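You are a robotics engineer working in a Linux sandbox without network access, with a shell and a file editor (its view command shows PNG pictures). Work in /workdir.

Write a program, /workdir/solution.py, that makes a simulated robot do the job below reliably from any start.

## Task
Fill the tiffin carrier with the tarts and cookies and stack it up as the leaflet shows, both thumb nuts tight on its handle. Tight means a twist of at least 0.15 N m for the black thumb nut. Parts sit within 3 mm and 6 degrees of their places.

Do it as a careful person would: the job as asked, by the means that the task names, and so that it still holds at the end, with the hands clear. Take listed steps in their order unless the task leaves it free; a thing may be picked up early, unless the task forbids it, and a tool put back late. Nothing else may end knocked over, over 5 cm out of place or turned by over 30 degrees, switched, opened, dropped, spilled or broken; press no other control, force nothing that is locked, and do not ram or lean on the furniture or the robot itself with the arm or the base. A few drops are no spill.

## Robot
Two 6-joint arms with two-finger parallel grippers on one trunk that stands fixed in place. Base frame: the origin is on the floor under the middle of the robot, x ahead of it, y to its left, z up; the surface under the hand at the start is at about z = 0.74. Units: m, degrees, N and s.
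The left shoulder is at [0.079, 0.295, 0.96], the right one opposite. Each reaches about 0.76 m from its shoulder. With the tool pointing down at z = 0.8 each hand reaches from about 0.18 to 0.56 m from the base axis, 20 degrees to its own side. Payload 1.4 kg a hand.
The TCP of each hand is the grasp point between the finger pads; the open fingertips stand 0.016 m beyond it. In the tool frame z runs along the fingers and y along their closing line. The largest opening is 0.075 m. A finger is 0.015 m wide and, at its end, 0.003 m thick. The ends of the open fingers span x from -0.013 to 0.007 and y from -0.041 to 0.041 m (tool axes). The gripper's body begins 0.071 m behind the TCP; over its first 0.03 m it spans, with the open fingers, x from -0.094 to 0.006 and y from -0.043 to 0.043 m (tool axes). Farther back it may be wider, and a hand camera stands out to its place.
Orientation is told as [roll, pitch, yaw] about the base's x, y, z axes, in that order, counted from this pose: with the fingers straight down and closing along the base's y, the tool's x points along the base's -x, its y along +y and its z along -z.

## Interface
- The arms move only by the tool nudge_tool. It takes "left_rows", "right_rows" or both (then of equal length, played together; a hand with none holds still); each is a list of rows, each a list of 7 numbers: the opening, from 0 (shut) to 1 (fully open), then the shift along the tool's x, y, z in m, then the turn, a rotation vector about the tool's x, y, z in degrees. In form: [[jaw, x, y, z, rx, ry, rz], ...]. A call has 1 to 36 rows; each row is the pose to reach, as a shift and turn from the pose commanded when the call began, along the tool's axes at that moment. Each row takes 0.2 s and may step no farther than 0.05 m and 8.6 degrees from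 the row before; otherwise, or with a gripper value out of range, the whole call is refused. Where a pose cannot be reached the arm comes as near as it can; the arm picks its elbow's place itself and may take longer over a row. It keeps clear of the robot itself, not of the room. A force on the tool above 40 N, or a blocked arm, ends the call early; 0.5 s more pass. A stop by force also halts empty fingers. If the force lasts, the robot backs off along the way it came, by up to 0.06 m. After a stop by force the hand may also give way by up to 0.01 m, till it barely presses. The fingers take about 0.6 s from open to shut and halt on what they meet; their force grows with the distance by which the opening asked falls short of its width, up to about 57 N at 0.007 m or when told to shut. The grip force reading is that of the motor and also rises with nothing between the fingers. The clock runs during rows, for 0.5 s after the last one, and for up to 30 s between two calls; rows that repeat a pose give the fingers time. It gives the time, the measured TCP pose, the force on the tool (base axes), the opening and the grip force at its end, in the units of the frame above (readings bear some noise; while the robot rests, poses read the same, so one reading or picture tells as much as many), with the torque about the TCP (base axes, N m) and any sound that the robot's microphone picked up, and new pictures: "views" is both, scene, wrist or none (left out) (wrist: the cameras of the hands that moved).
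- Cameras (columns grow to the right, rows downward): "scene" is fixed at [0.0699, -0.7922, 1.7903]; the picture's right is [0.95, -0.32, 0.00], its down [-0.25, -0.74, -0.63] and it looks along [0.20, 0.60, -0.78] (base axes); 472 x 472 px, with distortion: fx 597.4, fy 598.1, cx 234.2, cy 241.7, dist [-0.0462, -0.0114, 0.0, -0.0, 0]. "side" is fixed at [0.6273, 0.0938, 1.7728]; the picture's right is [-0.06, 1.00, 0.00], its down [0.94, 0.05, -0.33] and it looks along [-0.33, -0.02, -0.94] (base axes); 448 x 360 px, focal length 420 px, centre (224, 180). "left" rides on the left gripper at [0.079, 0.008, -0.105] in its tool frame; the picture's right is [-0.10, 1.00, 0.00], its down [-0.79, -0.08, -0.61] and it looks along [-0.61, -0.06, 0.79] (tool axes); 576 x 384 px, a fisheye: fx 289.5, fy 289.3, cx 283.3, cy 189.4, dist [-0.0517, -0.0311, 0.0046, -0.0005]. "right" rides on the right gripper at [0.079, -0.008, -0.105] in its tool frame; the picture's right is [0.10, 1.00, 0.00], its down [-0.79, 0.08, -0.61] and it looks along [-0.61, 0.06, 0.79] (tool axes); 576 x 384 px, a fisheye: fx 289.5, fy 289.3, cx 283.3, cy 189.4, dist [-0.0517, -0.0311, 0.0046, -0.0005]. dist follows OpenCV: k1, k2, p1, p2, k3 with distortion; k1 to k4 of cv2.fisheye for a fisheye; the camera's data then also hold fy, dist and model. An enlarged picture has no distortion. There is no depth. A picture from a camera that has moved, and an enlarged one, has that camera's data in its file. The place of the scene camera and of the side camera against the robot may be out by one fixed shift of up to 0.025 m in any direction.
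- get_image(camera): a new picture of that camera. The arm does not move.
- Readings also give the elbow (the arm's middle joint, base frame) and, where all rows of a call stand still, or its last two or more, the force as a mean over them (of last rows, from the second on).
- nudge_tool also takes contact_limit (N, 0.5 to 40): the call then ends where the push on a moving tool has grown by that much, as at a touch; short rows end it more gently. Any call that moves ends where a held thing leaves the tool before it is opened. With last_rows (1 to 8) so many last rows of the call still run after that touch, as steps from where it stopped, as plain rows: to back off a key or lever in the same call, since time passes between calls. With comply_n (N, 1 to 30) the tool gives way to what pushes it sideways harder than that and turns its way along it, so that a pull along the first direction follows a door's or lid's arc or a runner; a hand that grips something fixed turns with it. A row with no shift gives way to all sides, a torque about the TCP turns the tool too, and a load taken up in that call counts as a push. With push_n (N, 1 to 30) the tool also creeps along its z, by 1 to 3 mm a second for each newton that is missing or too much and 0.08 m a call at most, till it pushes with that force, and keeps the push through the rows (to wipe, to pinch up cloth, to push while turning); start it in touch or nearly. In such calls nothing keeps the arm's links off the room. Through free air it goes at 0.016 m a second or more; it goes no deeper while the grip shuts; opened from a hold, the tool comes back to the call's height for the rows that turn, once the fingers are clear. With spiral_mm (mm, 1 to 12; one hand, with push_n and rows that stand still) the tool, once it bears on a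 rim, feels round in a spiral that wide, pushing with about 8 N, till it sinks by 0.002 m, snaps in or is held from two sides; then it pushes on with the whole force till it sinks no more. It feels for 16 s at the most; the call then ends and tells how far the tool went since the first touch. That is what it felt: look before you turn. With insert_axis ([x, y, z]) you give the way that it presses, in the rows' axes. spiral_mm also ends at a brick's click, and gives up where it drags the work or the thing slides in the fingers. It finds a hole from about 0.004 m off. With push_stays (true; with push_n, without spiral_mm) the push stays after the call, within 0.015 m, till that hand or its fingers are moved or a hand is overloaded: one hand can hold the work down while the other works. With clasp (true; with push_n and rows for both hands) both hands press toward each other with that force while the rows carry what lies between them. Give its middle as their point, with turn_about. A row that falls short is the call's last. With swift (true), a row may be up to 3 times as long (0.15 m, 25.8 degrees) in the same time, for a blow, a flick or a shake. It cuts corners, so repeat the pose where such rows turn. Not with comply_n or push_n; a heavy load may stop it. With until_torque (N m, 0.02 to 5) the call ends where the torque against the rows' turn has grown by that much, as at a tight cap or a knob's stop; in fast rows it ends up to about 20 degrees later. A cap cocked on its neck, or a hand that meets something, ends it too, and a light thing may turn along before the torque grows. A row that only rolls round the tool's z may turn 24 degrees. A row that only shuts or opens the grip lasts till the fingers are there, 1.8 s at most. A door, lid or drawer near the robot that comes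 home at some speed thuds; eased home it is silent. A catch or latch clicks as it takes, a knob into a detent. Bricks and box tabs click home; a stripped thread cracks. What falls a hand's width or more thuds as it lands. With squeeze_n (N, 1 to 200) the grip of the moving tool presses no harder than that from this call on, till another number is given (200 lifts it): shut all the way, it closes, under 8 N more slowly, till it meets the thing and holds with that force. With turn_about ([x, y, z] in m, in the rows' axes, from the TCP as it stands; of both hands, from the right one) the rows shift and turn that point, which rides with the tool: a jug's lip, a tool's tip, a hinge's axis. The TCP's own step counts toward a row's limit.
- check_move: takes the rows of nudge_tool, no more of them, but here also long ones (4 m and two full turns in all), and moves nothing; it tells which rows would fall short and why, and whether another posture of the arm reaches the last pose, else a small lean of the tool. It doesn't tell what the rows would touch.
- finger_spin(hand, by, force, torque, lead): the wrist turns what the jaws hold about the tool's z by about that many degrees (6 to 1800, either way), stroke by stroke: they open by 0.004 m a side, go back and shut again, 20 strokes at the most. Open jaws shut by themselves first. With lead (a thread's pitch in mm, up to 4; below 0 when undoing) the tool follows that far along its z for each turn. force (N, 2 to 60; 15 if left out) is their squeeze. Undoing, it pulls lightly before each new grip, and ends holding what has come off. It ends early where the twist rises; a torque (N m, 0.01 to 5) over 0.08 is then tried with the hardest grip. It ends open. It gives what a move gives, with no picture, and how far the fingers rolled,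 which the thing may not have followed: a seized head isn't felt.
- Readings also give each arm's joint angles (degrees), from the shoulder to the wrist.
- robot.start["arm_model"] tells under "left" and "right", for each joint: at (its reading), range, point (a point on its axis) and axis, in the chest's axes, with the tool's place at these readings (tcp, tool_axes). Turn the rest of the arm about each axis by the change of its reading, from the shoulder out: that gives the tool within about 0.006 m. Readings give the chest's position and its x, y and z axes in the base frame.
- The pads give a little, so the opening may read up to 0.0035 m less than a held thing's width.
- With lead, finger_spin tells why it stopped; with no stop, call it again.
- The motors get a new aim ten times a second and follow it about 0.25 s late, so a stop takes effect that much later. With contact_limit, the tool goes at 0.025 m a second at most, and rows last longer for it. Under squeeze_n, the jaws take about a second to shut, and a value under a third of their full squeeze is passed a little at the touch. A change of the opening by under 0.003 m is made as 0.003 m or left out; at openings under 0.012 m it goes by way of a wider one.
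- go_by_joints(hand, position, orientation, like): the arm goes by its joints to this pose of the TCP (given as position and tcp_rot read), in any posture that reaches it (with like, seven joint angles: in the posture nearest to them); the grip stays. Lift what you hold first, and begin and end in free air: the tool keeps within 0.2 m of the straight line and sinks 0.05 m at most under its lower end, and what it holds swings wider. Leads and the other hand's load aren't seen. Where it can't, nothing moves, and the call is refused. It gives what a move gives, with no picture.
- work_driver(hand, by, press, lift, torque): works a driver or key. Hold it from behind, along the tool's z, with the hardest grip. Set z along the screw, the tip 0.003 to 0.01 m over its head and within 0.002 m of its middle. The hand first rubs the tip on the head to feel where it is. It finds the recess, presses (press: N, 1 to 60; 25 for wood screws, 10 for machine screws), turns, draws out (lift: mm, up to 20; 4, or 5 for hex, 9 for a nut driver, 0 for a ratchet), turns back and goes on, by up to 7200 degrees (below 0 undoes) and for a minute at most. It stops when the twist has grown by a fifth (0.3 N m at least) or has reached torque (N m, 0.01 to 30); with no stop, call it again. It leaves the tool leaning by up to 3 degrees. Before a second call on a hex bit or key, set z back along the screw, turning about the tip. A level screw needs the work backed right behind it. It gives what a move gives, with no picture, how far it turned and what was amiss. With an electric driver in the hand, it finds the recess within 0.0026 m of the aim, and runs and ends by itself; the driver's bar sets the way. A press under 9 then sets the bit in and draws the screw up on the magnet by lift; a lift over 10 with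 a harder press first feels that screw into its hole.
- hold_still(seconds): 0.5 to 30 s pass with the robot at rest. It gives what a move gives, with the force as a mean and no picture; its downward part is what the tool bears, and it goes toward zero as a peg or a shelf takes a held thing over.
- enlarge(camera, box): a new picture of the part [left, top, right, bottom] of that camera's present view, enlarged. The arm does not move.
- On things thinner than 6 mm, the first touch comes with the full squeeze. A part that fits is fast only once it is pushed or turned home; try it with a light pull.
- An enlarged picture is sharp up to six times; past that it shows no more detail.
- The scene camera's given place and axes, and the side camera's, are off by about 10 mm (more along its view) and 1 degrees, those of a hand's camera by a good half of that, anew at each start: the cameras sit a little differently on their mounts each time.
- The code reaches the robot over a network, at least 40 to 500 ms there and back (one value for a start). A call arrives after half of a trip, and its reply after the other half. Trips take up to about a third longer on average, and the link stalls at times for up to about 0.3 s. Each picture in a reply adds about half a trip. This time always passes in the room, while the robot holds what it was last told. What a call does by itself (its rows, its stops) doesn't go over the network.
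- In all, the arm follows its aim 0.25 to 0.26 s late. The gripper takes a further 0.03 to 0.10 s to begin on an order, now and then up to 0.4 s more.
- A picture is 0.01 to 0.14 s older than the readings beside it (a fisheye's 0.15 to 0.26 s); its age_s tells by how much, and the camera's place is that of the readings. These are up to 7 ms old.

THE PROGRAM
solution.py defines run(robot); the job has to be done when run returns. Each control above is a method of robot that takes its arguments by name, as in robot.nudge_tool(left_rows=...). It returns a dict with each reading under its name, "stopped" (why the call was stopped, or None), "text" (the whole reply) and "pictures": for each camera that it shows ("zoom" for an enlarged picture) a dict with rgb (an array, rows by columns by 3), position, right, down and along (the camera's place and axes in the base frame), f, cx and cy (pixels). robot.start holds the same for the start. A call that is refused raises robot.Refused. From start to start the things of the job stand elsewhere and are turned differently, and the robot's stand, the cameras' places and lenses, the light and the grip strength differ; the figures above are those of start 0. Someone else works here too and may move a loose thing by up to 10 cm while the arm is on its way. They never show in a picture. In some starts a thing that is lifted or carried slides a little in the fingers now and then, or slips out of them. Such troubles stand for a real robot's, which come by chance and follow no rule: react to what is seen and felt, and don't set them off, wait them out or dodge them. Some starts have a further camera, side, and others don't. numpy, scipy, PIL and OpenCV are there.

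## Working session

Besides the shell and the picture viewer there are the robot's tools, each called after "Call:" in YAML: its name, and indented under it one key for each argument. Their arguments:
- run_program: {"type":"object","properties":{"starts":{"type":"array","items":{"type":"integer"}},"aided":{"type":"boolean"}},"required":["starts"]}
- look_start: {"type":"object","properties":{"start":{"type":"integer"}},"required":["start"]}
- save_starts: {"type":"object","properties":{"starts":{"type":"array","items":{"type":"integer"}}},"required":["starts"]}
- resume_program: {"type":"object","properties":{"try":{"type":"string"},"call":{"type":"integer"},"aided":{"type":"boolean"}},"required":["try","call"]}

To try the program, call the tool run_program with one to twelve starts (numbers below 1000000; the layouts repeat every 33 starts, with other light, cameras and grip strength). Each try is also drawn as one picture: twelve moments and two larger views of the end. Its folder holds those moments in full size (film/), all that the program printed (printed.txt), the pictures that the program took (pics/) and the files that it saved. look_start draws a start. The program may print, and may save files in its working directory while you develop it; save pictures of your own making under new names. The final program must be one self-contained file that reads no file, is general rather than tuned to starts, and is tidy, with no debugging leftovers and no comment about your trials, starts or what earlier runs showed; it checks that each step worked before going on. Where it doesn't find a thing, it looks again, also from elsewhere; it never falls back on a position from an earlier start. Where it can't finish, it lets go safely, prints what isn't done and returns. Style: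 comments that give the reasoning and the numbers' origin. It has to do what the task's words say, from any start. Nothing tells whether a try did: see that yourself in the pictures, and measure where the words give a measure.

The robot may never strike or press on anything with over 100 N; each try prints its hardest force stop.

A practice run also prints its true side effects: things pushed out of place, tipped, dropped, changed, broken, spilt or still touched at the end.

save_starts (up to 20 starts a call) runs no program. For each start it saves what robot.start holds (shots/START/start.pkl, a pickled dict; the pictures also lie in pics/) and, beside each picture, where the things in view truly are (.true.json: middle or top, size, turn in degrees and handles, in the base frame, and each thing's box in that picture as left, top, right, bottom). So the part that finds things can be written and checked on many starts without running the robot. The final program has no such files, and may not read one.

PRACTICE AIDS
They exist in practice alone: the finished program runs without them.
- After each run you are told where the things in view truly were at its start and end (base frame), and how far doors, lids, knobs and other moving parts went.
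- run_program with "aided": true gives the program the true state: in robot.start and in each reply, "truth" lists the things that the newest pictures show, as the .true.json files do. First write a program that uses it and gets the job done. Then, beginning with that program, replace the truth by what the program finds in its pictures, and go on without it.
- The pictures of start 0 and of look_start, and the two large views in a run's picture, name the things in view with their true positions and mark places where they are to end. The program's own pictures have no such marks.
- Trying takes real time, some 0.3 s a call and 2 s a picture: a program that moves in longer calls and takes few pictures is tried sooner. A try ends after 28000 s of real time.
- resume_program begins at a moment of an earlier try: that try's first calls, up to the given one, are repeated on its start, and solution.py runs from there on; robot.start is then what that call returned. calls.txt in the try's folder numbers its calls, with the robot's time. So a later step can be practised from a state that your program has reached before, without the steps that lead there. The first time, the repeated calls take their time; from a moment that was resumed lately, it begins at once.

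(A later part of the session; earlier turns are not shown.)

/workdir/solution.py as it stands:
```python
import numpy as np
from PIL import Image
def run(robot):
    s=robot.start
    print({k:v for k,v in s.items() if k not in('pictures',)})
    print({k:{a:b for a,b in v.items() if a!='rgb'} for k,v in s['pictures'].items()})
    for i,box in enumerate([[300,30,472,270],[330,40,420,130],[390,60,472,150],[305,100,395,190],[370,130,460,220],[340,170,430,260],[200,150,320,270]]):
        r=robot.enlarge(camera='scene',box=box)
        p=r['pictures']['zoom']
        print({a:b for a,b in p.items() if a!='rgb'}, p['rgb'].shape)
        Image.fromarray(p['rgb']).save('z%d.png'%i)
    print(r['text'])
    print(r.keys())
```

View /tmp/m0.png

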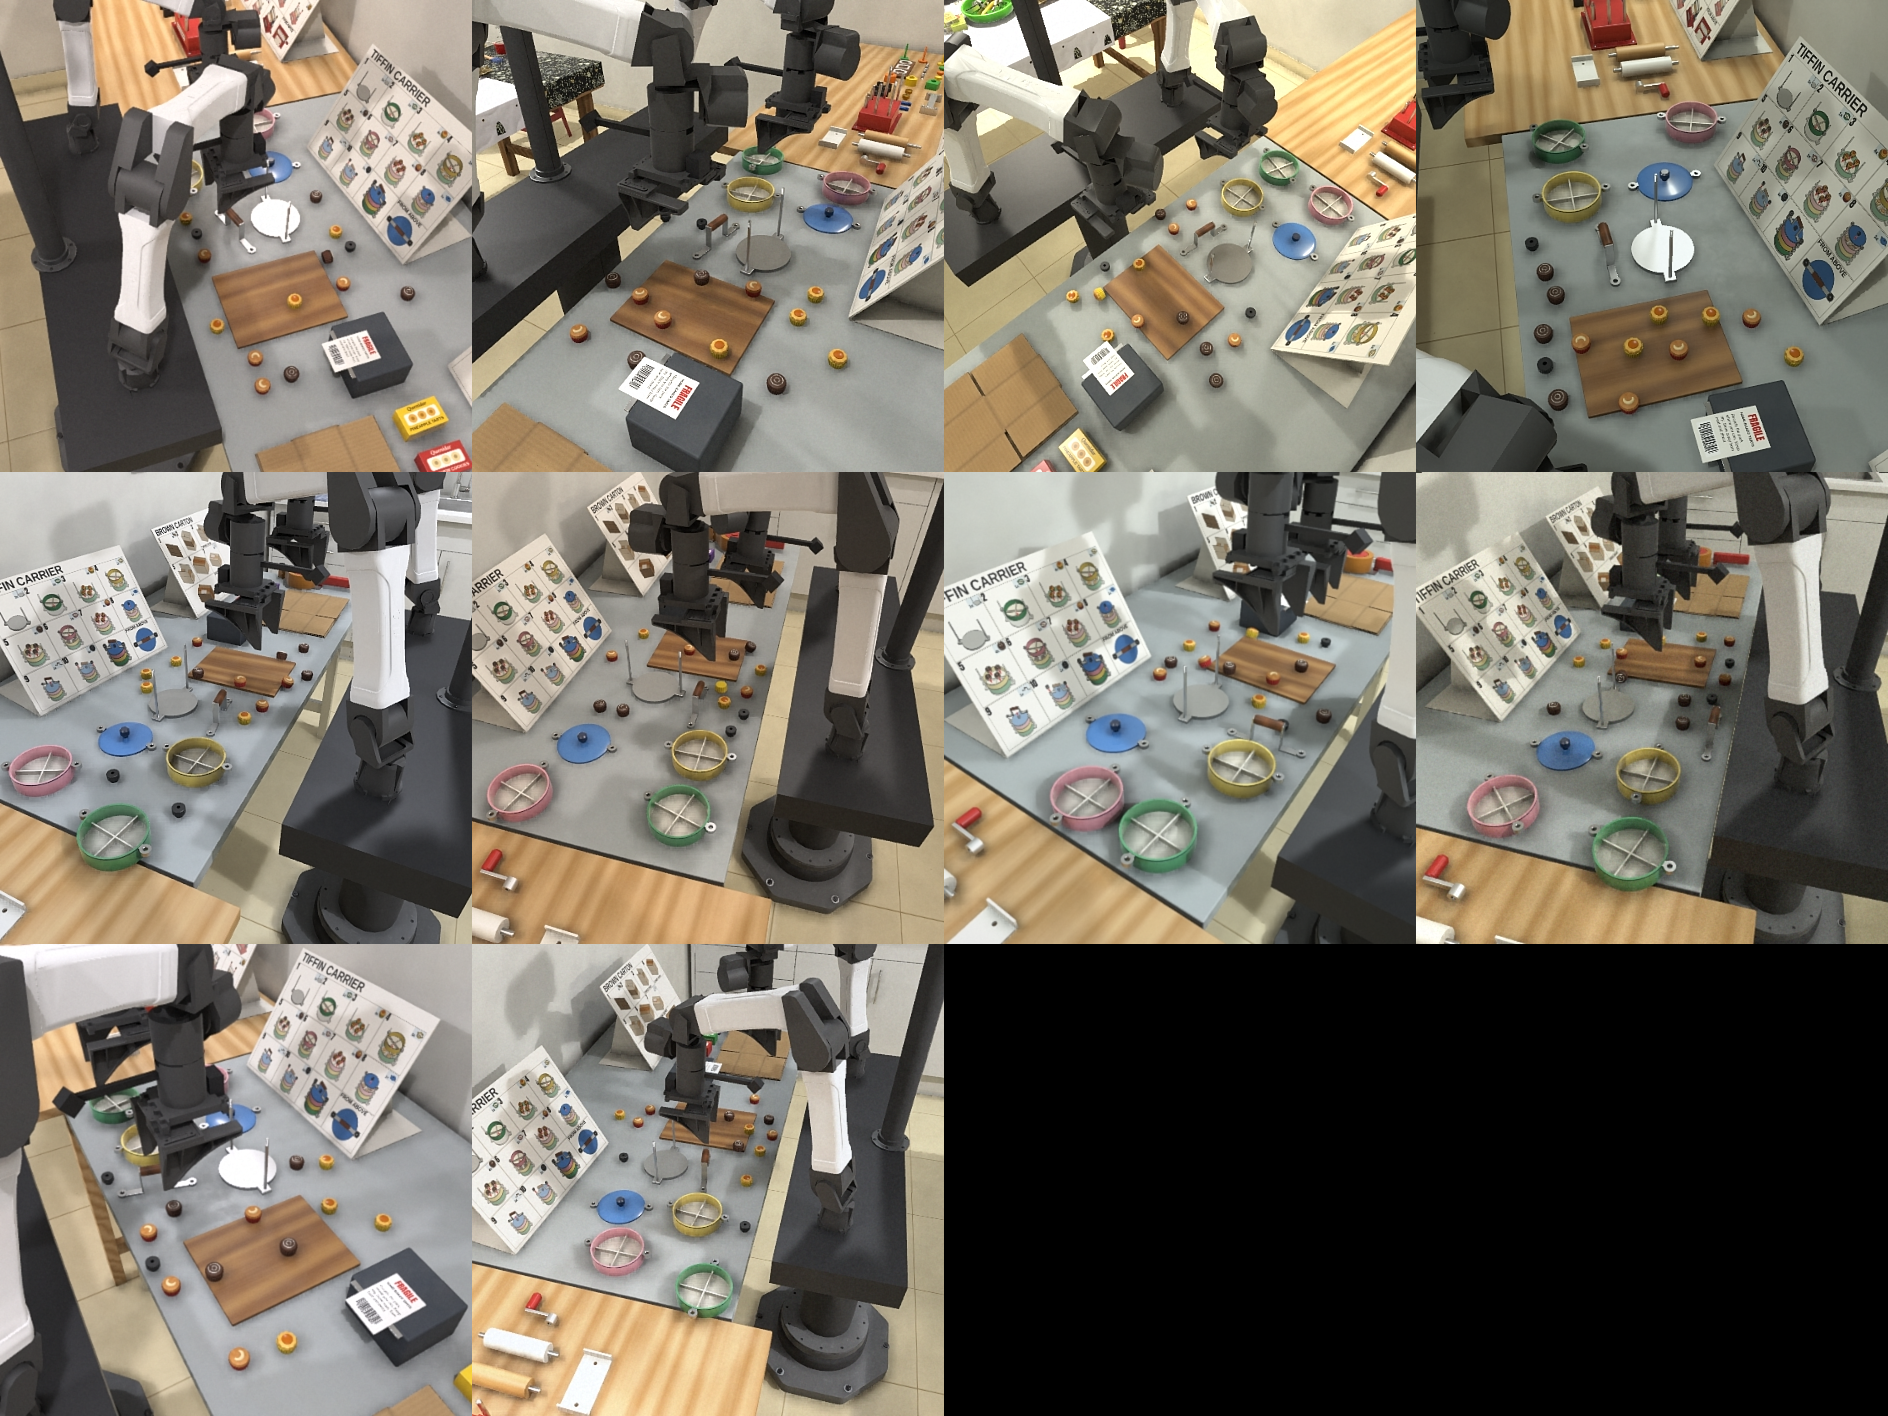

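```bash
cd /workdir; python3 -c "
from PIL import Image
import pickle,glob,json
W=Image.new('RGB',(448*4,360*5))
for i in range(20):
    s=pickle.load(open('shots/%d/start.pkl'%(i),'rb'))
    if 'side' in s['pictures']:
      W.paste(Image.fromarray(s['pictures']['side']['rgb']),((i%4)*448,(i//4)*360))
    T=json.load(open('shots/%d/pics/000_scene.true.json'%i))['things']
    print(i, s['pictures']['side']['position'], len(T))
    for t in T:
      if 'tiffin' in t['name'] or t['tilt']>2 or not ('tart' in t['name'] or 'cookie' in t['name']): print('    ',t['name'],t['centre'],t['yaw'],t['tilt'],t['foot_top_z'])
W.save('/tmp/m0.png')
"
```

```text
0 [0.6273 0.0938 1.7728] 16
     tiffin carrier base [0.44, 0.05, 0.803] -90.0 0 [0.74, 0.866]
     green tiffin tier [0.304, 0.433, 0.755] 18.0 0 [0.74, 0.77]
     yellow tiffin tier [0.262, 0.234, 0.755] -75.0 0 [0.74, 0.77]
     chocolate tart [0.506, -0.097, 0.754] -96.0 81 [0.734, 0.775]
     pink tiffin tier [0.497, 0.372, 0.755] 0.0 0 [0.74, 0.77]
1 [-0.0295  0.4238  2.0549] 16
     tiffin carrier base [0.414, 0.1, 0.803] -95.0 0 [0.74, 0.866]
     green tiffin tier [0.261, 0.447, 0.755] 89.0 0 [0.74, 0.77]
     yellow tiffin tier [0.304, 0.275, 0.755] 6.0 0 [0.74, 0.77]
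     pink tiffin tier [0.498, 0.415, 0.755] -2.0 0 [0.74, 0.77]
2 [ 0.1621 -0.2241  2.0626] 16
     tiffin carrier base [0.513, 0.078, 0.803] -93.0 0 [0.74, 0.866]
     green tiffin tier [0.398, 0.409, 0.755] 164.0 0 [0.74, 0.77]
     baked pineapple tart [0.364, -0.214, 0.754] -164.0 81 [0.734, 0.775]
     yellow tiffin tier [0.399, 0.249, 0.755] 6.0 0 [0.74, 0.77]
     pink tiffin tier [0.581, 0.407, 0.755] 176.0 0 [0.74, 0.77]
3 [ 0.2445 -0.1863  1.817 ] 16
     tiffin carrier base [0.586, -0.012, 0.803] -92.0 0 [0.74, 0.866]
     green tiffin tier [0.441, 0.324, 0.755] 137.0 0 [0.74, 0.77]
     yellow tiffin tier [0.445, 0.15, 0.755] 0.0 0 [0.74, 0.77]
     pink tiffin tier [0.73, 0.326, 0.755] -19.0 0 [0.74, 0.77]
4 [0.1752 0.3812 1.7472] 16
     tiffin carrier base [0.54, 0.1, 0.803] -90.0 0 [0.74, 0.866]
     green tiffin tier [0.419, 0.481, 0.755] -8.0 0 [0.74, 0.77]
     yellow tiffin tier [0.387, 0.268, 0.755] -2.0 0 [0.74, 0.77]
     chocolate tart [0.386, -0.212, 0.756] -87.0 30 [0.739, 0.772]
     pink tiffin tier [0.636, 0.413, 0.755] 27.0 0 [0.74, 0.77]
     cashew cookie [0.326, -0.088, 0.755] 148.0 21 [0.737, 0.772]
5 [0.1182 0.0347 2.0993] 16
     tiffin carrier base [0.487, 0.109, 0.803] -5.0 0 [0.74, 0.866]
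     green tiffin tier [0.326, 0.447, 0.755] -16.0 0 [0.74, 0.77]
     baked pineapple tart [0.332, 0.077, 0.751] -40.0 180 [0.74, 0.761]
     yellow tiffin tier [0.326, 0.299, 0.755] 0.0 0 [0.74, 0.77]
     chocolate tart [0.291, -0.107, 0.755] -39.0 24 [0.737, 0.773]
     pink tiffin tier [0.628, 0.478, 0.755] 76.0 0 [0.74, 0.77]
     cashew cookie [0.4, -0.154, 0.755] -85.0 27 [0.739, 0.772]
6 [0.7214 0.3268 1.7091] 16
     tiffin carrier base [0.479, 0.098, 0.803] -86.0 0 [0.74, 0.866]
     green tiffin tier [0.344, 0.423, 0.755] -92.0 0 [0.74, 0.77]
     baked pineapple tart [0.523, -0.204, 0.755] 149.0 27 [0.737, 0.774]
     yellow tiffin tier [0.313, 0.231, 0.755] 3.0 0 [0.74, 0.77]
     pink tiffin tier [0.478, 0.428, 0.755] -90.0 0 [0.74, 0.77]
     cashew cookie [0.547, -0.024, 0.755] 162.0 26 [0.738, 0.773]
7 [ 0.4293 -0.0297  2.1453] 16
     tiffin carrier base [0.44, 0.06, 0.803] -82.0 0 [0.74, 0.866]
     green tiffin tier [0.282, 0.414, 0.755] 165.0 0 [0.74, 0.77]
     yellow tiffin tier [0.3, 0.25, 0.755] -93.0 0 [0.74, 0.77]
     chocolate tart [0.446, -0.047, 0.754] 179.0 81 [0.734, 0.775]
     pink tiffin tier [0.512, 0.38, 0.755] -41.0 0 [0.74, 0.77]
8 [0.6902 0.2271 1.7098] 16
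     tiffin carrier base [0.538, 0.045, 0.803] -89.0 0 [0.74, 0.866]
     green tiffin tier [0.377, 0.369, 0.755] 102.0 0 [0.74, 0.77]
     yellow tiffin tier [0.395, 0.2, 0.755] 0.0 0 [0.74, 0.77]
     pink tiffin tier [0.593, 0.353, 0.755] 2.0 0 [0.74, 0.77]
9 [0.2099 0.1021 1.7856] 16
     tiffin carrier base [0.484, 0.088, 0.803] -92.0 0 [0.74, 0.866]
     green tiffin tier [0.286, 0.452, 0.755] -94.0 0 [0.74, 0.77]
     yellow tiffin tier [0.356, 0.251, 0.755] -5.0 0 [0.74, 0.77]
     pink tiffin tier [0.489, 0.401, 0.755] -180.0 0 [0.74, 0.77]
10 [ 0.2784 -0.1794  1.8033] 16
     tiffin carrier base [0.519, -0.015, 0.803] -103.0 0 [0.74, 0.866]
     green tiffin tier [0.361, 0.31, 0.755] -96.0 0 [0.74, 0.77]
     yellow tiffin tier [0.385, 0.149, 0.755] 1.0 0 [0.74, 0.77]
     pink tiffin tier [0.619, 0.324, 0.755] -59.0 0 [0.74, 0.77]
11 [0.0874 0.0336 1.7193] 16
     tiffin carrier base [0.44, -0.05, 0.803] -90.0 0 [0.74, 0.866]
     green tiffin tier [0.281, 0.258, 0.755] -169.0 0 [0.74, 0.77]
     yellow tiffin tier [0.305, 0.114, 0.755] -4.0 0 [0.74, 0.77]
     chocolate tart [0.5, -0.17, 0.755] 72.0 21 [0.738, 0.771]
     chocolate tart [0.324, -0.122, 0.751] 28.0 180 [0.74, 0.761]
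     pink tiffin tier [0.479, 0.262, 0.755] -5.0 0 [0.74, 0.77]
12 [0.5706 0.0862 2.1455] 16
     tiffin carrier base [0.604, 0.088, 0.803] 160.0 0 [0.74, 0.866]
     green tiffin tier [0.408, 0.401, 0.755] 84.0 0 [0.74, 0.77]
     yellow tiffin tier [0.391, 0.219, 0.755] -6.0 0 [0.74, 0.77]
     pink tiffin tier [0.617, 0.447, 0.755] -90.0 0 [0.74, 0.77]
13 [-0.1027  0.245   2.0066] 16
     tiffin carrier base [0.505, 0.099, 0.803] -78.0 0 [0.74, 0.866]
     green tiffin tier [0.325, 0.398, 0.755] -94.0 0 [0.74, 0.77]
     yellow tiffin tier [0.337, 0.236, 0.755] -3.0 0 [0.74, 0.77]
     pink tiffin tier [0.509, 0.425, 0.755] -6.0 0 [0.74, 0.77]
14 [0.0293 0.2911 2.0381] 16
     tiffin carrier base [0.492, 0.008, 0.803] 4.0 0 [0.74, 0.866]
     green tiffin tier [0.31, 0.305, 0.755] -95.0 0 [0.74, 0.77]
     yellow tiffin tier [0.285, 0.146, 0.755] 5.0 0 [0.74, 0.77]
     pink tiffin tier [0.498, 0.31, 0.755] 95.0 0 [0.74, 0.77]
     cashew cookie [0.256, -0.109, 0.755] 94.0 27 [0.739, 0.772]
15 [0.0938 0.0025 2.1192] 16
     tiffin carrier base [0.503, 0.059, 0.803] -92.0 0 [0.74, 0.866]
     green tiffin tier [0.321, 0.389, 0.755] -112.0 0 [0.74, 0.77]
     yellow tiffin tier [0.346, 0.209, 0.755] 1.0 0 [0.74, 0.77]
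     pink tiffin tier [0.498, 0.354, 0.755] 2.0 0 [0.74, 0.77]
16 [0.1876 0.2446 1.8374] 16
     tiffin carrier base [0.456, 0.142, 0.803] 21.0 0 [0.74, 0.866]
     green tiffin tier [0.318, 0.468, 0.755] -82.0 0 [0.74, 0.77]
     yellow tiffin tier [0.271, 0.303, 0.755] -4.0 0 [0.74, 0.77]
     pink tiffin tier [0.496, 0.483, 0.755] -52.0 0 [0.74, 0.77]
17 [ 0.3018 -0.2541  1.8102] 16
     tiffin carrier base [0.537, -0.046, 0.803] -91.0 0 [0.74, 0.866]
     green tiffin tier [0.422, 0.25, 0.755] 9.0 0 [0.74, 0.77]
     baked pineapple tart [0.566, -0.358, 0.754] -141.0 21 [0.737, 0.772]
     yellow tiffin tier [0.403, 0.11, 0.755] 0.0 0 [0.74, 0.77]
     pink tiffin tier [0.737, 0.18, 0.755] -74.0 0 [0.74, 0.77]
     cashew cookie [0.479, -0.158, 0.756] 111.0 32 [0.737, 0.775]
18 [0.2703 0.2086 1.7807] 16
     tiffin carrier base [0.463, -0.007, 0.803] -94.0 0 [0.74, 0.866]
     green tiffin tier [0.341, 0.305, 0.755] 102.0 0 [0.74, 0.77]
     yellow tiffin tier [0.345, 0.15, 0.755] 0.0 0 [0.74, 0.77]
     pink tiffin tier [0.511, 0.308, 0.755] 7.0 0 [0.74, 0.77]
19 [-0.0076  0.1633  2.0603] 16
     tiffin carrier base [0.461, -0.036, 0.803] -91.0 0 [0.74, 0.866]
     green tiffin tier [0.264, 0.268, 0.755] -2.0 0 [0.74, 0.77]
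     baked pineapple tart [0.466, -0.155, 0.756] -43.0 30 [0.736, 0.775]
     yellow tiffin tier [0.296, 0.094, 0.755] -1.0 0 [0.74, 0.77]
     pink tiffin tier [0.575, 0.286, 0.755] 39.0 0 [0.74, 0.77]
```

View /tmp/m0.png

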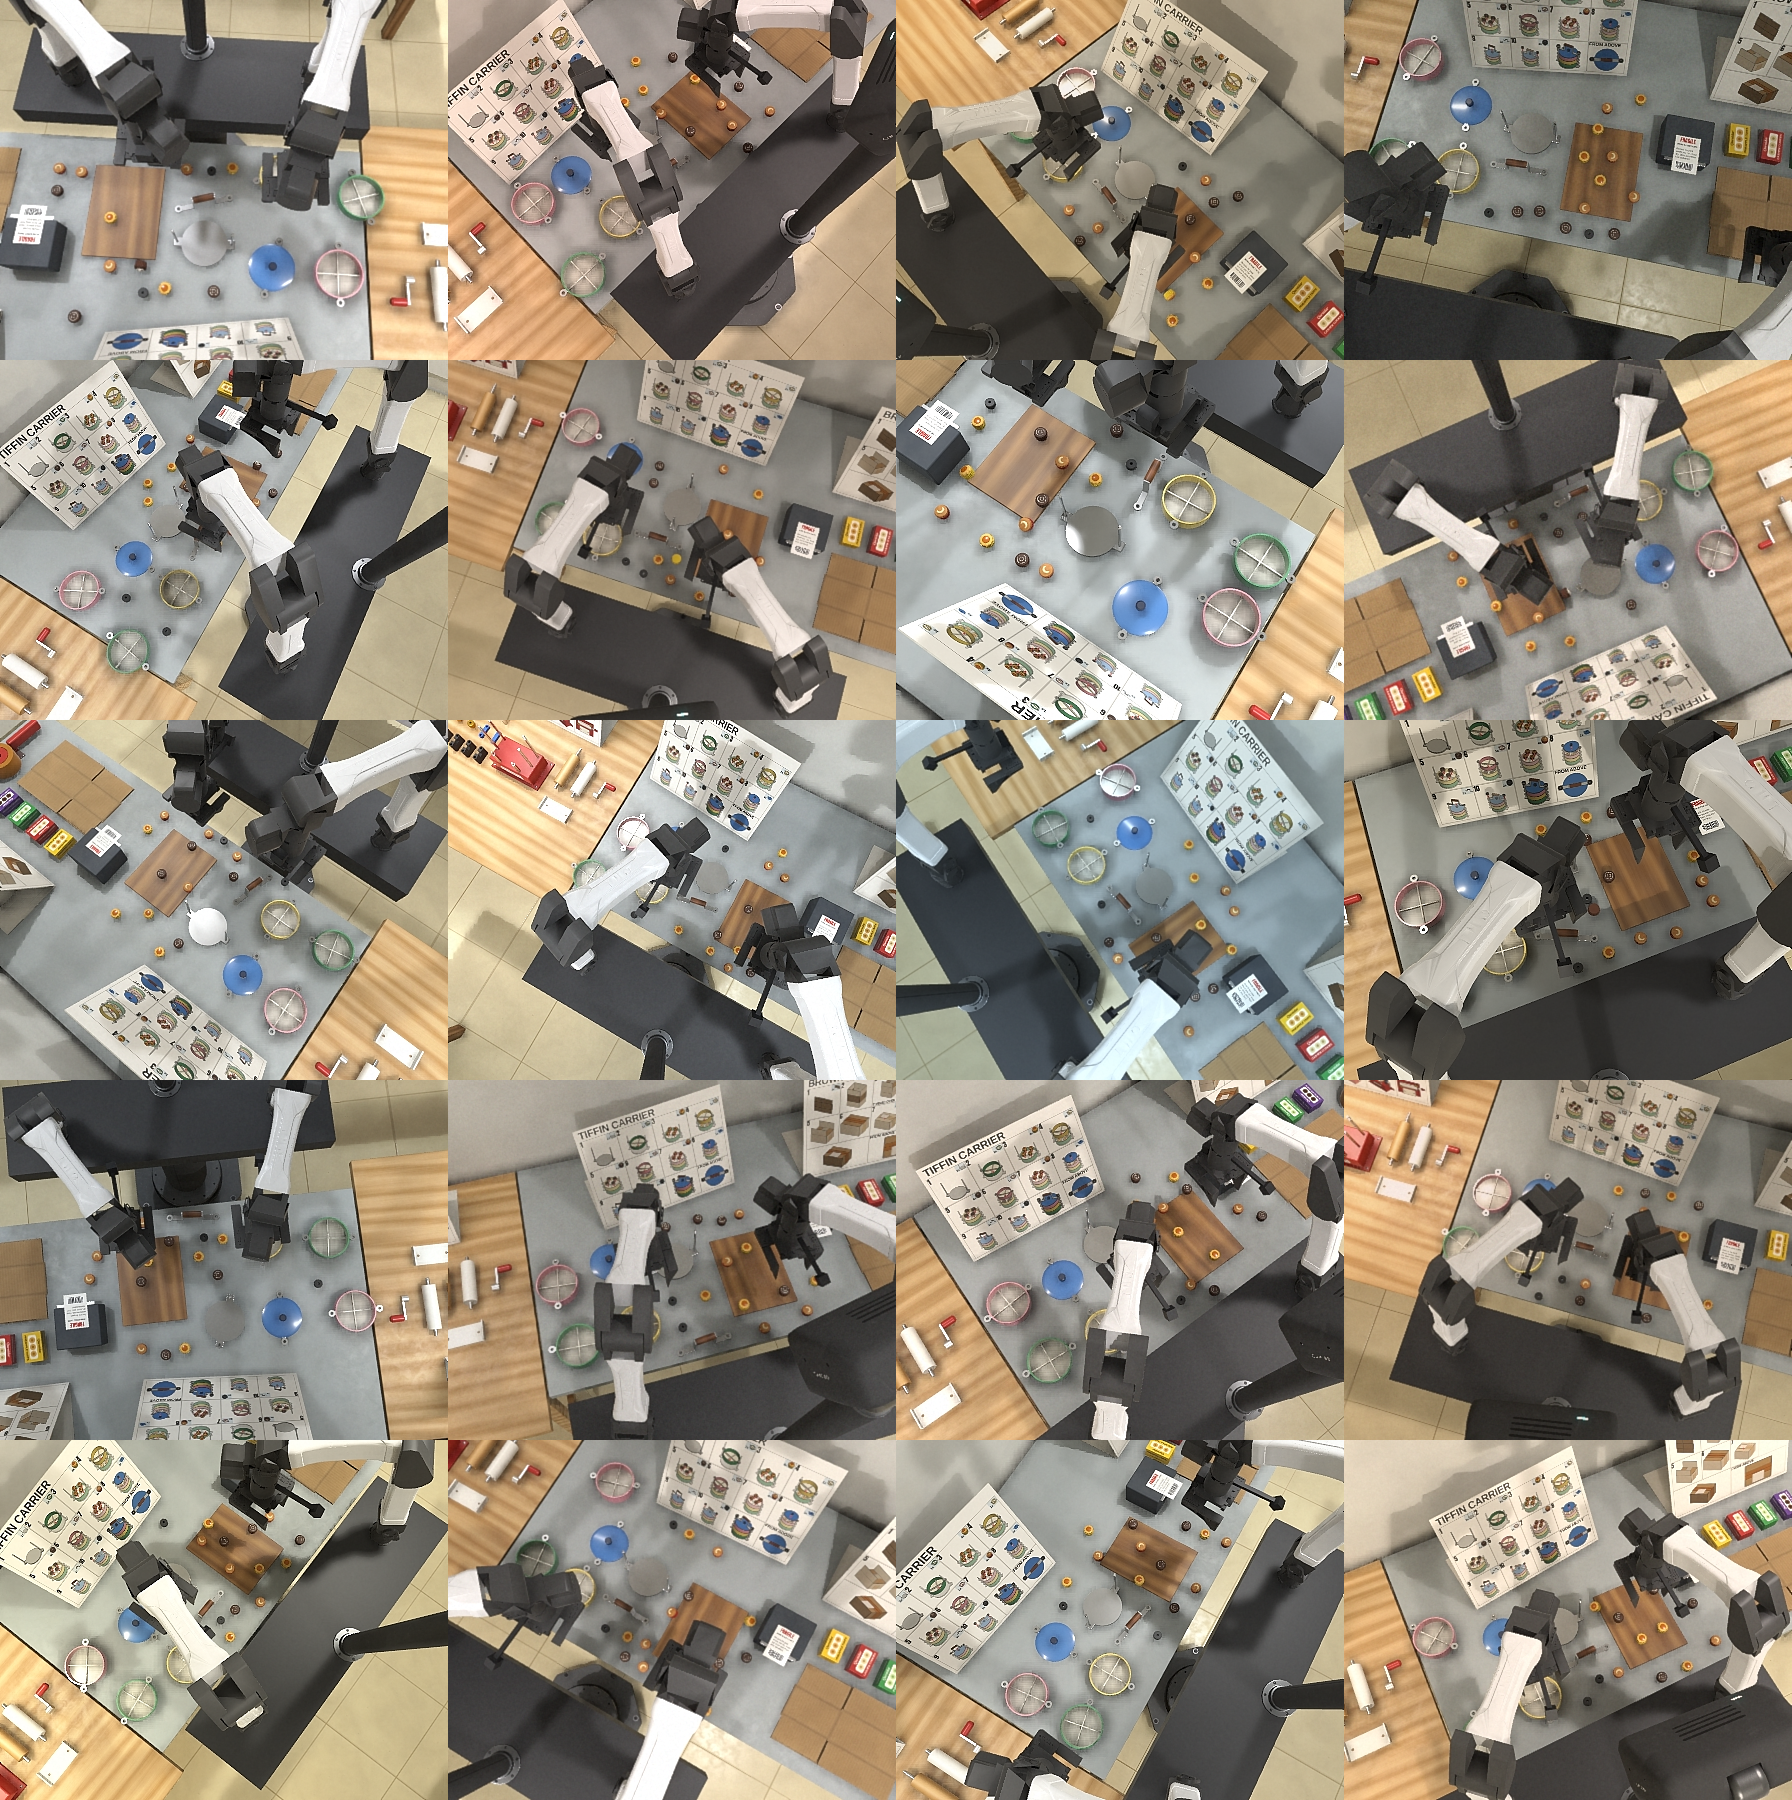

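Call:
save_starts:
  starts: [20,21,22,23,24,25,26,27,28,29,30,31,32]

```text
shots/20: start.pkl, pics/000_scene.true.json, pics/000_right.true.json, pics/000_left.true.json, pics/000_side.true.json
shots/21: start.pkl, pics/000_scene.true.json, pics/000_right.true.json, pics/000_left.true.json, pics/000_side.true.json
shots/22: start.pkl, pics/000_scene.true.json, pics/000_right.true.json, pics/000_left.true.json, pics/000_side.true.json
shots/23: start.pkl, pics/000_scene.true.json, pics/000_right.true.json, pics/000_left.true.json, pics/000_side.true.json
shots/24: start.pkl, pics/000_scene.true.json, pics/000_right.true.json, pics/000_left.true.json, pics/000_side.true.json
shots/25: start.pkl, pics/000_scene.true.json, pics/000_right.true.json, pics/000_left.true.json, pics/000_side.true.json
shots/26: start.pkl, pics/000_scene.true.json, pics/000_right.true.json, pics/000_left.true.json, pics/000_side.true.json
shots/27: start.pkl, pics/000_scene.true.json, pics/000_right.true.json, pics/000_left.true.json, pics/000_side.true.json
shots/28: start.pkl, pics/000_scene.true.json, pics/000_right.true.json, pics/000_left.true.json, pics/000_side.true.json
shots/29: start.pkl, pics/000_scene.true.json, pics/000_right.true.json, pics/000_left.true.json, pics/000_side.true.json
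shots/30: start.pkl, pics/000_scene.true.json, pics/000_right.true.json, pics/000_left.true.json, pics/000_side.true.json
shots/31: start.pkl, pics/000_scene.true.json, pics/000_right.true.json, pics/000_left.true.json, pics/000_side.true.json
shots/32: start.pkl, pics/000_scene.true.json, pics/000_right.true.json, pics/000_left.true.json, pics/000_side.true.json
```

```bash
cd /workdir; cat > /tmp/stat.py <<'EOF'
import pickle,glob,json,numpy as np
allp=[]
for i in range(33):
    s=pickle.load(open('shots/%d/start.pkl'%(i),'rb'))
    T={}
    for c in ['scene','side','left','right']:
        try:
            for t in json.load(open('shots/%d/pics/000_%s.true.json'%(i,c)))['things']: T[(t['name'],tuple(t['centre']))]=t
        except FileNotFoundError: pass
    T=list(T.values())
    P=np.array([t['centre'] for t in T if 'tiffin' not in t['name']])
    b=[t for t in T if 'base' in t['name']][0]
    print(i,len(T),'side' in s['pictures'],'base',b['centre'][:2],b['yaw'],'tiers',[(t['centre'][:2]) for t in T if 'tier' in t['name']],'past x',P[:,0].min(),P[:,0].max(),'y',P[:,1].min(),P[:,1].max(),'tilts',[t['tilt'] for t in T if t['tilt']>0])
    allp+=list(P)
print(set(t['name'] for t in T))
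EOF
python3 /tmp/stat.py; python3 -c "import matplotlib; print(matplotlib.__version__)"; pip list 2>/dev/null
```

```text
0 16 True base [0.44, 0.05] -90.0 tiers [[0.304, 0.433], [0.262, 0.234], [0.497, 0.372]] past x 0.228 0.627 y -0.337 0.108 tilts [81]
1 16 True base [0.414, 0.1] -95.0 tiers [[0.261, 0.447], [0.304, 0.275], [0.498, 0.415]] past x 0.199 0.625 y -0.247 0.031 tilts []
2 16 True base [0.513, 0.078] -93.0 tiers [[0.398, 0.409], [0.399, 0.249], [0.581, 0.407]] past x 0.286 0.69 y -0.262 0.132 tilts [81]
3 16 True base [0.586, -0.012] -92.0 tiers [[0.441, 0.324], [0.445, 0.15], [0.73, 0.326]] past x 0.359 0.732 y -0.3 -0.022 tilts []
4 16 True base [0.54, 0.1] -90.0 tiers [[0.419, 0.481], [0.387, 0.268], [0.636, 0.413]] past x 0.295 0.666 y -0.292 0.091 tilts [30, 21]
5 16 True base [0.487, 0.109] -5.0 tiers [[0.326, 0.447], [0.326, 0.299], [0.628, 0.478]] past x 0.25 0.637 y -0.154 0.212 tilts [180, 24, 27]
6 16 True base [0.479, 0.098] -86.0 tiers [[0.344, 0.423], [0.313, 0.231], [0.478, 0.428]] past x 0.253 0.623 y -0.263 0.071 tilts [27, 26]
7 16 True base [0.44, 0.06] -82.0 tiers [[0.282, 0.414], [0.3, 0.25], [0.512, 0.38]] past x 0.211 0.57 y -0.296 0.102 tilts [81]
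8 16 True base [0.538, 0.045] -89.0 tiers [[0.377, 0.369], [0.395, 0.2], [0.593, 0.353]] past x 0.299 0.681 y -0.308 0.01 tilts []
9 16 True base [0.484, 0.088] -92.0 tiers [[0.286, 0.452], [0.356, 0.251], [0.489, 0.401]] past x 0.242 0.679 y -0.262 0.103 tilts []
10 16 True base [0.519, -0.015] -103.0 tiers [[0.361, 0.31], [0.385, 0.149], [0.619, 0.324]] past x 0.307 0.683 y -0.403 0.03 tilts []
11 16 True base [0.44, -0.05] -90.0 tiers [[0.281, 0.258], [0.305, 0.114], [0.479, 0.262]] past x 0.202 0.566 y -0.405 -0.074 tilts [21, 180]
12 16 True base [0.604, 0.088] 160.0 tiers [[0.408, 0.401], [0.391, 0.219], [0.617, 0.447]] past x 0.306 0.678 y -0.274 0.107 tilts []
13 16 True base [0.505, 0.099] -78.0 tiers [[0.325, 0.398], [0.337, 0.236], [0.509, 0.425]] past x 0.251 0.617 y -0.261 0.094 tilts []
14 16 True base [0.492, 0.008] 4.0 tiers [[0.31, 0.305], [0.285, 0.146], [0.498, 0.31]] past x 0.208 0.608 y -0.402 -0.109 tilts [27]
15 16 True base [0.503, 0.059] -92.0 tiers [[0.321, 0.389], [0.346, 0.209], [0.498, 0.354]] past x 0.259 0.633 y -0.333 0.018 tilts []
16 16 True base [0.456, 0.142] 21.0 tiers [[0.318, 0.468], [0.271, 0.303], [0.496, 0.483]] past x 0.21 0.477 y -0.195 0.167 tilts []
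17 16 True base [0.537, -0.046] -91.0 tiers [[0.422, 0.25], [0.403, 0.11], [0.737, 0.18]] past x 0.294 0.705 y -0.396 -0.086 tilts [21, 32]
18 16 True base [0.463, -0.007] -94.0 tiers [[0.341, 0.305], [0.345, 0.15], [0.511, 0.308]] past x 0.244 0.62 y -0.362 -0.017 tilts []
19 16 True base [0.461, -0.036] -91.0 tiers [[0.264, 0.268], [0.296, 0.094], [0.575, 0.286]] past x 0.203 0.564 y -0.41 -0.019 tilts [30]
20 16 True base [0.433, 0.091] -92.0 tiers [[0.274, 0.428], [0.288, 0.252], [0.497, 0.407]] past x 0.203 0.59 y -0.246 0.082 tilts [21]
21 16 True base [0.526, 0.066] -91.0 tiers [[0.316, 0.345], [0.302, 0.207], [0.528, 0.363]] past x 0.239 0.624 y -0.333 0.204 tilts []
22 16 True base [0.466, 0.011] -96.0 tiers [[0.298, 0.311], [0.295, 0.15], [0.502, 0.309]] past x 0.199 0.564 y -0.366 0.048 tilts [81]
23 16 True base [0.622, 0.138] -75.0 tiers [[0.395, 0.539], [0.41, 0.33], [0.615, 0.456]] past x 0.319 0.674 y -0.223 0.191 tilts []
24 16 True base [0.468, 0.001] -92.0 tiers [[0.336, 0.327], [0.352, 0.152], [0.588, 0.35]] past x 0.278 0.631 y -0.334 0.016 tilts [21]
25 16 True base [0.438, 0.004] -98.0 tiers [[0.269, 0.302], [0.269, 0.156], [0.632, 0.299]] past x 0.211 0.554 y -0.383 0.033 tilts []
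26 16 True base [0.559, 0.1] -21.0 tiers [[0.329, 0.453], [0.324, 0.232], [0.509, 0.436]] past x 0.26 0.635 y -0.283 0.031 tilts [30, 26]
27 16 True base [0.531, 0.14] -95.0 tiers [[0.392, 0.451], [0.367, 0.299], [0.648, 0.518]] past x 0.308 0.705 y -0.228 0.215 tilts []
28 16 True base [0.461, 0.043] -97.0 tiers [[0.253, 0.35], [0.293, 0.174], [0.451, 0.376]] past x 0.211 0.57 y -0.328 0.059 tilts [27]
29 16 True base [0.443, 0.006] 9.0 tiers [[0.26, 0.335], [0.28, 0.169], [0.445, 0.299]] past x 0.194 0.589 y -0.409 -0.048 tilts []
30 16 True base [0.449, 0.083] -86.0 tiers [[0.287, 0.426], [0.285, 0.251], [0.513, 0.429]] past x 0.219 0.645 y -0.312 0.108 tilts []
31 16 True base [0.5, -0.016] -8.0 tiers [[0.292, 0.375], [0.3, 0.155], [0.49, 0.303]] past x 0.205 0.538 y -0.353 -0.007 tilts []
32 16 True base [0.462, -0.057] -8.0 tiers [[0.283, 0.338], [0.287, 0.164], [0.552, 0.281]] past x 0.185 0.57 y -0.39 0.011 tilts []
{'baked pineapple tart', 'pink tiffin tier', 'cashew cookie', 'green tiffin tier', 'chocolate tart', 'tiffin carrier base', 'yellow tiffin tier'}Traceback (most recent call last):
  File "<string>", line 1, in <module>
    import matplotlib; print(matplotlib.__version__)
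    ^^^^^^^^^^^^^^^^^
ModuleNotFoundError: No module named 'matplotlib'
```

Call:
look_start:
  start: 5

```text
t: 0.0
left_position: [0.3101, 0.245, 1.0001]
left_tcp_rot: [0.3, -0.1, 0.0]
left_ft_force: [-0.5, 0.1, -0.9]
left_ft_torque: [-0.03, 0.01, 0.02]
left_grip_width: 0.075
left_grip_force: 0.1
left_joint angles: [10.8, 6.0, 0.0, 93.7, 80.3, 90.3, 10.7]
left_elbow: [0.107, 0.2911, 1.223]
right_position: [0.2693, -0.0327, 0.959]
right_tcp_rot: [-0.1, 0.3, 0.2]
right_ft_force: [0.1, -0.7, -0.5]
right_ft_torque: [0.01, -0.02, 0.05]
right_grip_width: 0.075
right_grip_force: 0.1
right_joint angles: [46.5, 21.7, 0.0, 83.5, 75.1, 89.8, 46.2]
right_elbow: [0.1409, -0.215, 1.2051]
chest position: [0.0001, -0.0, 0.96]
chest axes: [[1.0, -0.0002, 0.0], [0.0002, 1.0, 0.0], [0.0, 0.0, 1.0]]
pictures: runs/004_start5/pics/000_scene.png, runs/004_start5/pics/000_right.png, runs/004_start5/pics/000_left.png, runs/004_start5/pics/000_side.png
```

View /workdir/runs/004_start5/pics/000_scene.png

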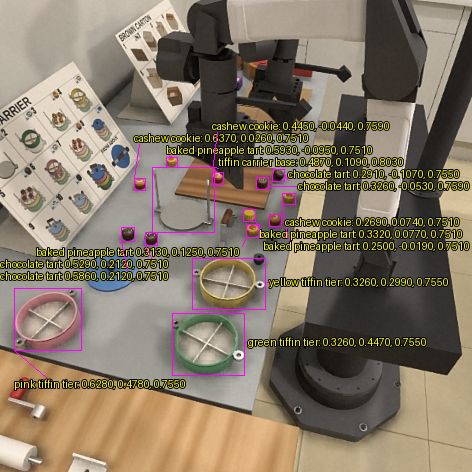

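View /workdir/shots/5/pics/000_right.png

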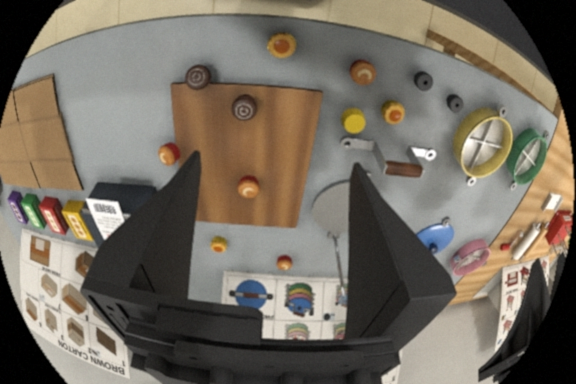

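```bash
mkdir -p /workdir/dev; cd /workdir/dev; cat > k0.py <<'EOF'
import numpy as np, cv2, math
from scipy.spatial.transform import Rotation as Rot
DOWN=np.diag([-1.,1.,-1.])
def rv(v): return Rot.from_rotvec(v).as_matrix()
def rlog(R): return Rot.from_matrix(R).as_rotvec()
def rpy2R(r): return Rot.from_euler('xyz',r,degrees=True).as_matrix()@DOWN
def R2rpy(R): return Rot.from_matrix(R@DOWN).as_euler('xyz',degrees=True)
def Rz(a): return rv([0,0,math.radians(a)])
def Ry(a): return rv([0,math.radians(a),0])
def Rx(a): return rv([math.radians(a),0,0])
def toolR(yaw,tilt,roll=0): return Rz(yaw)@Ry(-tilt)@Rx(roll)@DOWN
class Kin:
    def __init__(s,m,chest):
        idx=[0,1,3,4,5,6]
        s.at=np.array(m['at'])[idx]; s.rng=np.array(m['range'])[idx]
        s.pt=np.array(m['point'])[idx]+chest; s.ax=np.array(m['axis'])[idx]; s.ax/=np.linalg.norm(s.ax,axis=1)[:,None]
        s.tcp=np.array(m['tcp'])+chest; s.R0=np.array(m['tool_axes']).T
        u,_,vt=np.linalg.svd(s.R0); s.R0=u@vt
    def fk(s,q,full=False):
        R=np.eye(3); t=np.zeros(3); P=[];A=[]
        for i in range(6):
            P.append(R@s.pt[i]+t); A.append(R@s.ax[i])
            Q=rv(s.ax[i]*math.radians(q[i]-s.at[i]))
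            t=R@(s.pt[i]-Q@s.pt[i])+t; R=R@Q
        if full: return R@s.R0,R@s.tcp+t,np.array(P),np.array(A)
        return R@s.R0,R@s.tcp+t
    def jac(s,q):
        R,p,P,A=s.fk(q,True)
        return np.vstack([np.cross(A,p-P).T,A.T])
    def ik(s,R,p,q0=None):
        q=np.array(s.at if q0 is None else q0,float)
        for it in range(60):
            Rc,pc=s.fk(q)
            e=np.r_[p-pc,0.2*rlog(R@Rc.T)]
            if np.linalg.norm(e)<1e-5: return q
            J=s.jac(q); J[3:]*=0.2
            d=np.degrees(np.linalg.solve(J.T@J+1e-5*np.eye(6),J.T@e)); d*=min(1,15/np.abs(d).max())
            q=np.clip(q+d,s.rng[:,0],s.rng[:,1])
        return None
class Hand:
    def __init__(s,robot,side):
        s.robot=robot; s.side=side; s.jaw=1.0
        s.kin=Kin(robot.start['arm_model'][side],np.array(robot.start['chest position'])) if 'arm_model' in robot.start else None
        s.read(robot.start); s.cR=s.R.copy(); s.cp=s.p.copy()
    def read(s,r):
        k=s.side; s.r=r
        s.p=np.array(r[k+'_position']); s.R=rpy2R(r[k+'_tcp_rot']); s.q=np.array(r[k+'_joint angles'])[[0,1,3,4,5,6]]
        s.F=np.array(r[k+'_ft_force']); s.T=np.array(r[k+'_ft_torque']); s.w=r[k+'_grip_width']; s.gf=r[k+'_grip_force']
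    def go(s,R,p,jaw=None,step=0.04,rstep=7,hold=0,**kw):
        if jaw is not None: s.jaw=jaw
        p=np.array(p,float)
        while True:
            d=s.cR.T@(p-s.cp); w=np.degrees(rlog(s.cR.T@R))
            n=max(1,math.ceil(np.linalg.norm(d)/step),math.ceil(np.linalg.norm(w)/rstep)); m=min(n,36-hold)
            rows=[[s.jaw,*(d*i/n),*(w*i/n)] for i in range(1,m+1)]
            rows+=[rows[-1]]*hold
            r=s.robot.nudge_tool(**{s.side+'_rows':[[float(x) for x in a] for a in rows]},**kw)
            s.cp=s.cp+s.cR@d*m/n; s.cR=s.cR@rv(np.radians(w*m/n)); s.read(r)
            if m==n or r['stopped']: return r
    def err(s): return 'dp %s dr %s F %s T %s w %.4f gf %.1f'%(np.round((s.p-s.cp)*1000,1),np.round(np.degrees(rlog(s.R@s.cR.T)),2),s.F,s.T,s.w,s.gf)
EOF
cat > /tmp/t.py <<'EOF'
import sys; sys.path.insert(0,'/workdir/dev')
from k0 import *
import pickle
s=pickle.load(open('/workdir/shots/0/start.pkl','rb'))
s1=pickle.load(open('/workdir/shots/10/start.pkl','rb'))
for side in ['left','right']:
    K=Kin(s['arm_model'][side],np.array(s['chest position']))
    q=np.array(s1[side+'_joint angles'])[[0,1,3,4,5,6]]
    R,p=K.fk(q); print(p,s1[side+'_position'],R2rpy(R),s1[side+'_tcp_rot'])
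    R,p,P,A=K.fk([0,0,90,90,90,0],True); print(np.round(P,4),np.round(A,4),np.round(p,4),np.round(R,3),sep='\n')
K=Kin(s['arm_model']['left'],np.array(s['chest position']))
for z in [0.76,0.8,0.88,0.92]:
  for yaw in [0,45,90]:
    out=[]
    for tilt in [-20,0,10,20,30,40,50]:
        ok=[];q=None
        for x in np.arange(0.1,0.9,0.01):
            q2=K.ik(Ry(-tilt)@Rz(yaw)@DOWN,np.array([0.06+x,0.3,z]),q)
            if q2 is not None: ok.append(x); q=q2
        out.append('%d: %.2f-%.2f'%(tilt,min(ok),max(ok)) if ok else '%d: none'%tilt)
    print(z,yaw,out)
EOF
python3 /tmp/t.py
```

```text
[0.28229214 0.43133502 0.95550842] [0.2824, 0.4314, 0.9553] [ 0.58227389 -0.05626721  0.10286063] [0.6, 0.0, 0.1]
[[0.0601 0.2999 0.9191]
 [0.0801 0.2999 0.96  ]
 [0.0801 0.2999 1.224 ]
 [0.3251 0.2999 1.2841]
 [0.3646 0.2999 1.21  ]
 [0.3251 0.2999 1.1747]]
[[ 0.e+00  0.e+00 -1.e+00]
 [-1.e-04  1.e+00  0.e+00]
 [-1.e-04  1.e+00  0.e+00]
 [-1.e-04  1.e+00 -0.e+00]
 [ 1.e+00  0.e+00  0.e+00]
 [-1.e-04  0.e+00  1.e+00]]
[0.281  0.2999 1.0437]
[[-1. -0.  0.]
 [-0.  1. -0.]
 [-0. -0. -1.]]
[ 0.31989107 -0.22790284  0.95748676] [0.3196, -0.2282, 0.9573] [-0.18620575  0.77644246  0.19328718] [-0.2, 0.8, 0.2]
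[[ 0.0601 -0.3001  0.9191]
 [ 0.0801 -0.3     0.96  ]
 [ 0.0801 -0.3001  1.224 ]
 [ 0.3251 -0.3001  1.284 ]
 [ 0.3646 -0.3001  1.2101]
 [ 0.3251 -0.3001  1.1747]]
[[ 0.e+00  0.e+00  1.e+00]
 [ 1.e-04  1.e+00  0.e+00]
 [ 1.e-04  1.e+00 -0.e+00]
 [ 1.e-04  1.e+00 -0.e+00]
 [-1.e+00  1.e-04 -1.e-04]
 [ 0.e+00 -1.e-04 -1.e+00]]
[ 0.2811 -0.3001  1.0437]
[[-1.  0.  0.]
 [ 0.  1. -0.]
 [-0. -0. -1.]]
0.76 0 ['-20: 0.10-0.40', '0: 0.10-0.49', '10: 0.10-0.53', '20: 0.14-0.57', '30: 0.19-0.61', '40: 0.23-0.65', '50: 0.27-0.69']
0.76 45 ['-20: 0.10-0.41', '0: 0.10-0.50', '10: 0.10-0.54', '20: 0.15-0.58', '30: 0.20-0.62', '40: 0.24-0.66', '50: 0.27-0.69']
0.76 90 ['-20: 0.10-0.44', '0: 0.10-0.53', '10: 0.13-0.57', '20: 0.18-0.61', '30: 0.22-0.65', '40: 0.26-0.68', '50: 0.28-0.71']
0.8 0 ['-20: 0.10-0.39', '0: 0.10-0.48', '10: 0.10-0.52', '20: 0.10-0.57', '30: 0.15-0.61', '40: 0.21-0.65', '50: 0.26-0.69']
0.8 45 ['-20: 0.10-0.40', '0: 0.10-0.49', '10: 0.10-0.53', '20: 0.11-0.58', '30: 0.17-0.62', '40: 0.22-0.66', '50: 0.27-0.69']
0.8 90 ['-20: 0.10-0.42', '0: 0.10-0.52', '10: 0.10-0.57', '20: 0.15-0.61', '30: 0.20-0.65', '40: 0.25-0.68', '50: 0.29-0.71']
0.88 0 ['-20: 0.10-0.35', '0: 0.10-0.46', '10: 0.10-0.50', '20: 0.10-0.55', '30: 0.10-0.59', '40: 0.10-0.63', '50: 0.15-0.68']
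0.88 45 ['-20: 0.10-0.35', '0: 0.10-0.47', '10: 0.10-0.52', '20: 0.10-0.56', '30: 0.10-0.60', '40: 0.10-0.65', '50: 0.10-0.69']
0.88 90 ['-20: 0.10-0.37', '0: 0.10-0.50', '10: 0.10-0.55', '20: 0.10-0.59', '30: 0.10-0.63', '40: 0.10-0.67', '50: 0.10-0.71']
0.92 0 ['-20: 0.10-0.31', '0: 0.10-0.44', '10: 0.10-0.49', '20: 0.10-0.53', '30: 0.10-0.58', '40: 0.10-0.62', '50: 0.13-0.67']
0.92 45 ['-20: 0.10-0.31', '0: 0.10-0.45', '10: 0.10-0.50', '20: 0.10-0.54', '30: 0.10-0.59', '40: 0.10-0.63', '50: 0.11-0.68']
0.92 90 ['-20: 0.10-0.32', '0: 0.10-0.48', '10: 0.10-0.53', '20: 0.10-0.58', '30: 0.10-0.62', '40: 0.10-0.66', '50: 0.12-0.70']
```

```bash
cd /workdir/dev; cat > e1.py <<'EOF'
import pickle
LOG=[]
def snap(robot,h,tag,box=None,cam=None):
    cam=cam or h.side
    r=robot.get_image(camera=cam) if box is None else robot.enlarge(camera=cam,box=[int(b) for b in box])
    p=r['pictures'][cam if box is None else 'zoom']
    LOG.append(dict(tag=tag,cam=cam,pic=p,p=h.p,R=h.R,q=h.q,cp=h.cp,cR=h.cR,w=h.w,F=h.F,T=h.T))
    return p
def proj(p,X):
    v=np.array([p['right'],p['down'],p['along']])@(np.array(X)-p['position'])
    th=math.atan2(math.hypot(v[0],v[1]),v[2]); k=p['dist']
    td=th*(1+k[0]*th**2+k[1]*th**4+k[2]*th**6+k[3]*th**8); n=math.hypot(v[0],v[1])
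    return np.array([p['cx']+p['f']*td*v[0]/n,p['cy']+p['fy']*td*v[1]/n])
def run(robot):
    L=Hand(robot,'left'); Rr=Hand(robot,'right')
    r=Rr.go(toolR(0,0),[0.28,-0.3,1.0],hold=2); print(r['text']); print(Rr.err())
    for i,(p,yaw,tilt) in enumerate([([0.3,0.3,0.96],0,0),([0.3,0.3,0.96],0,-20),([0.4,0.3,0.92],0,0),([0.45,0.3,0.9],0,10),([0.5,0.3,0.88],0,20),([0.55,0.3,0.88],0,30),([0.4,0.3,0.92],45,0),([0.4,0.3,0.92],-45,0),([0.4,0.3,0.92],-90,0),([0.42,0.1,0.95],-30,0),([0.42,0.1,0.95],-30,15),([0.35,0.05,0.93],0,0),([0.3,0.3,0.96],0,0)]):
        r=L.go(toolR(yaw,tilt),p,hold=2); print(i,r['t'],r['stopped'],L.err(),L.q)
        pic=snap(robot,L,'L%d'%i)
        if i in(2,4,9,11):
            for nm,X,hw in ({2:[('pink',[0.497,0.372,0.76],60),('lid',[0.5,0.2,0.75],60)],4:[('pink',[0.497,0.372,0.76],80)],9:[('base',[0.44,0.05,0.8],110)],11:[('handle',[0.33,0.04,0.76],80)]}[i]):
                u=proj(pic,X); print(nm,u)
                b=[max(0,u[0]-1.5*hw),max(0,u[1]-hw),min(576,u[0]+1.5*hw),min(384,u[1]+hw)]
                snap(robot,L,'L%d'%i+nm,b)
    for i,(p,yaw,tilt) in enumerate([([0.3,-0.2,0.96],0,0),([0.3,-0.2,0.96],0,-20),([0.42,-0.2,0.92],0,0),([0.5,-0.2,0.88],0,20),([0.55,-0.15,0.88],0,30),([0.4,-0.2,0.92],45,0),([0.4,-0.2,0.92],-45,0),([0.4,-0.2,0.92],90,0),([0.45,-0.05,0.95],30,15),([0.3,-0.2,0.96],0,0)]):
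        r=Rr.go(toolR(yaw,tilt),p,hold=2); print(i,r['t'],r['stopped'],Rr.err(),Rr.q)
        snap(robot,Rr,'R%d'%i)
    Rr.go(toolR(0,15),[0.45,-0.2,0.9],hold=2)
    for ax in range(3):
        for d in [1,1,1,1,1,1,-1,-1,-1,-1,-1,-1,-1,-1,2,2,2,2]:
            p=Rr.cp.copy(); p[ax]+=d/1000; p0=Rr.p
            r=Rr.go(Rr.cR,p); print(ax,d,r['t'],np.round((Rr.p-p0)*1000,1),Rr.err())
    pickle.dump(LOG,open('log.pkl','wb'))
EOF
cat k0.py e1.py > ../solution.py
```

```text
(no output)
```

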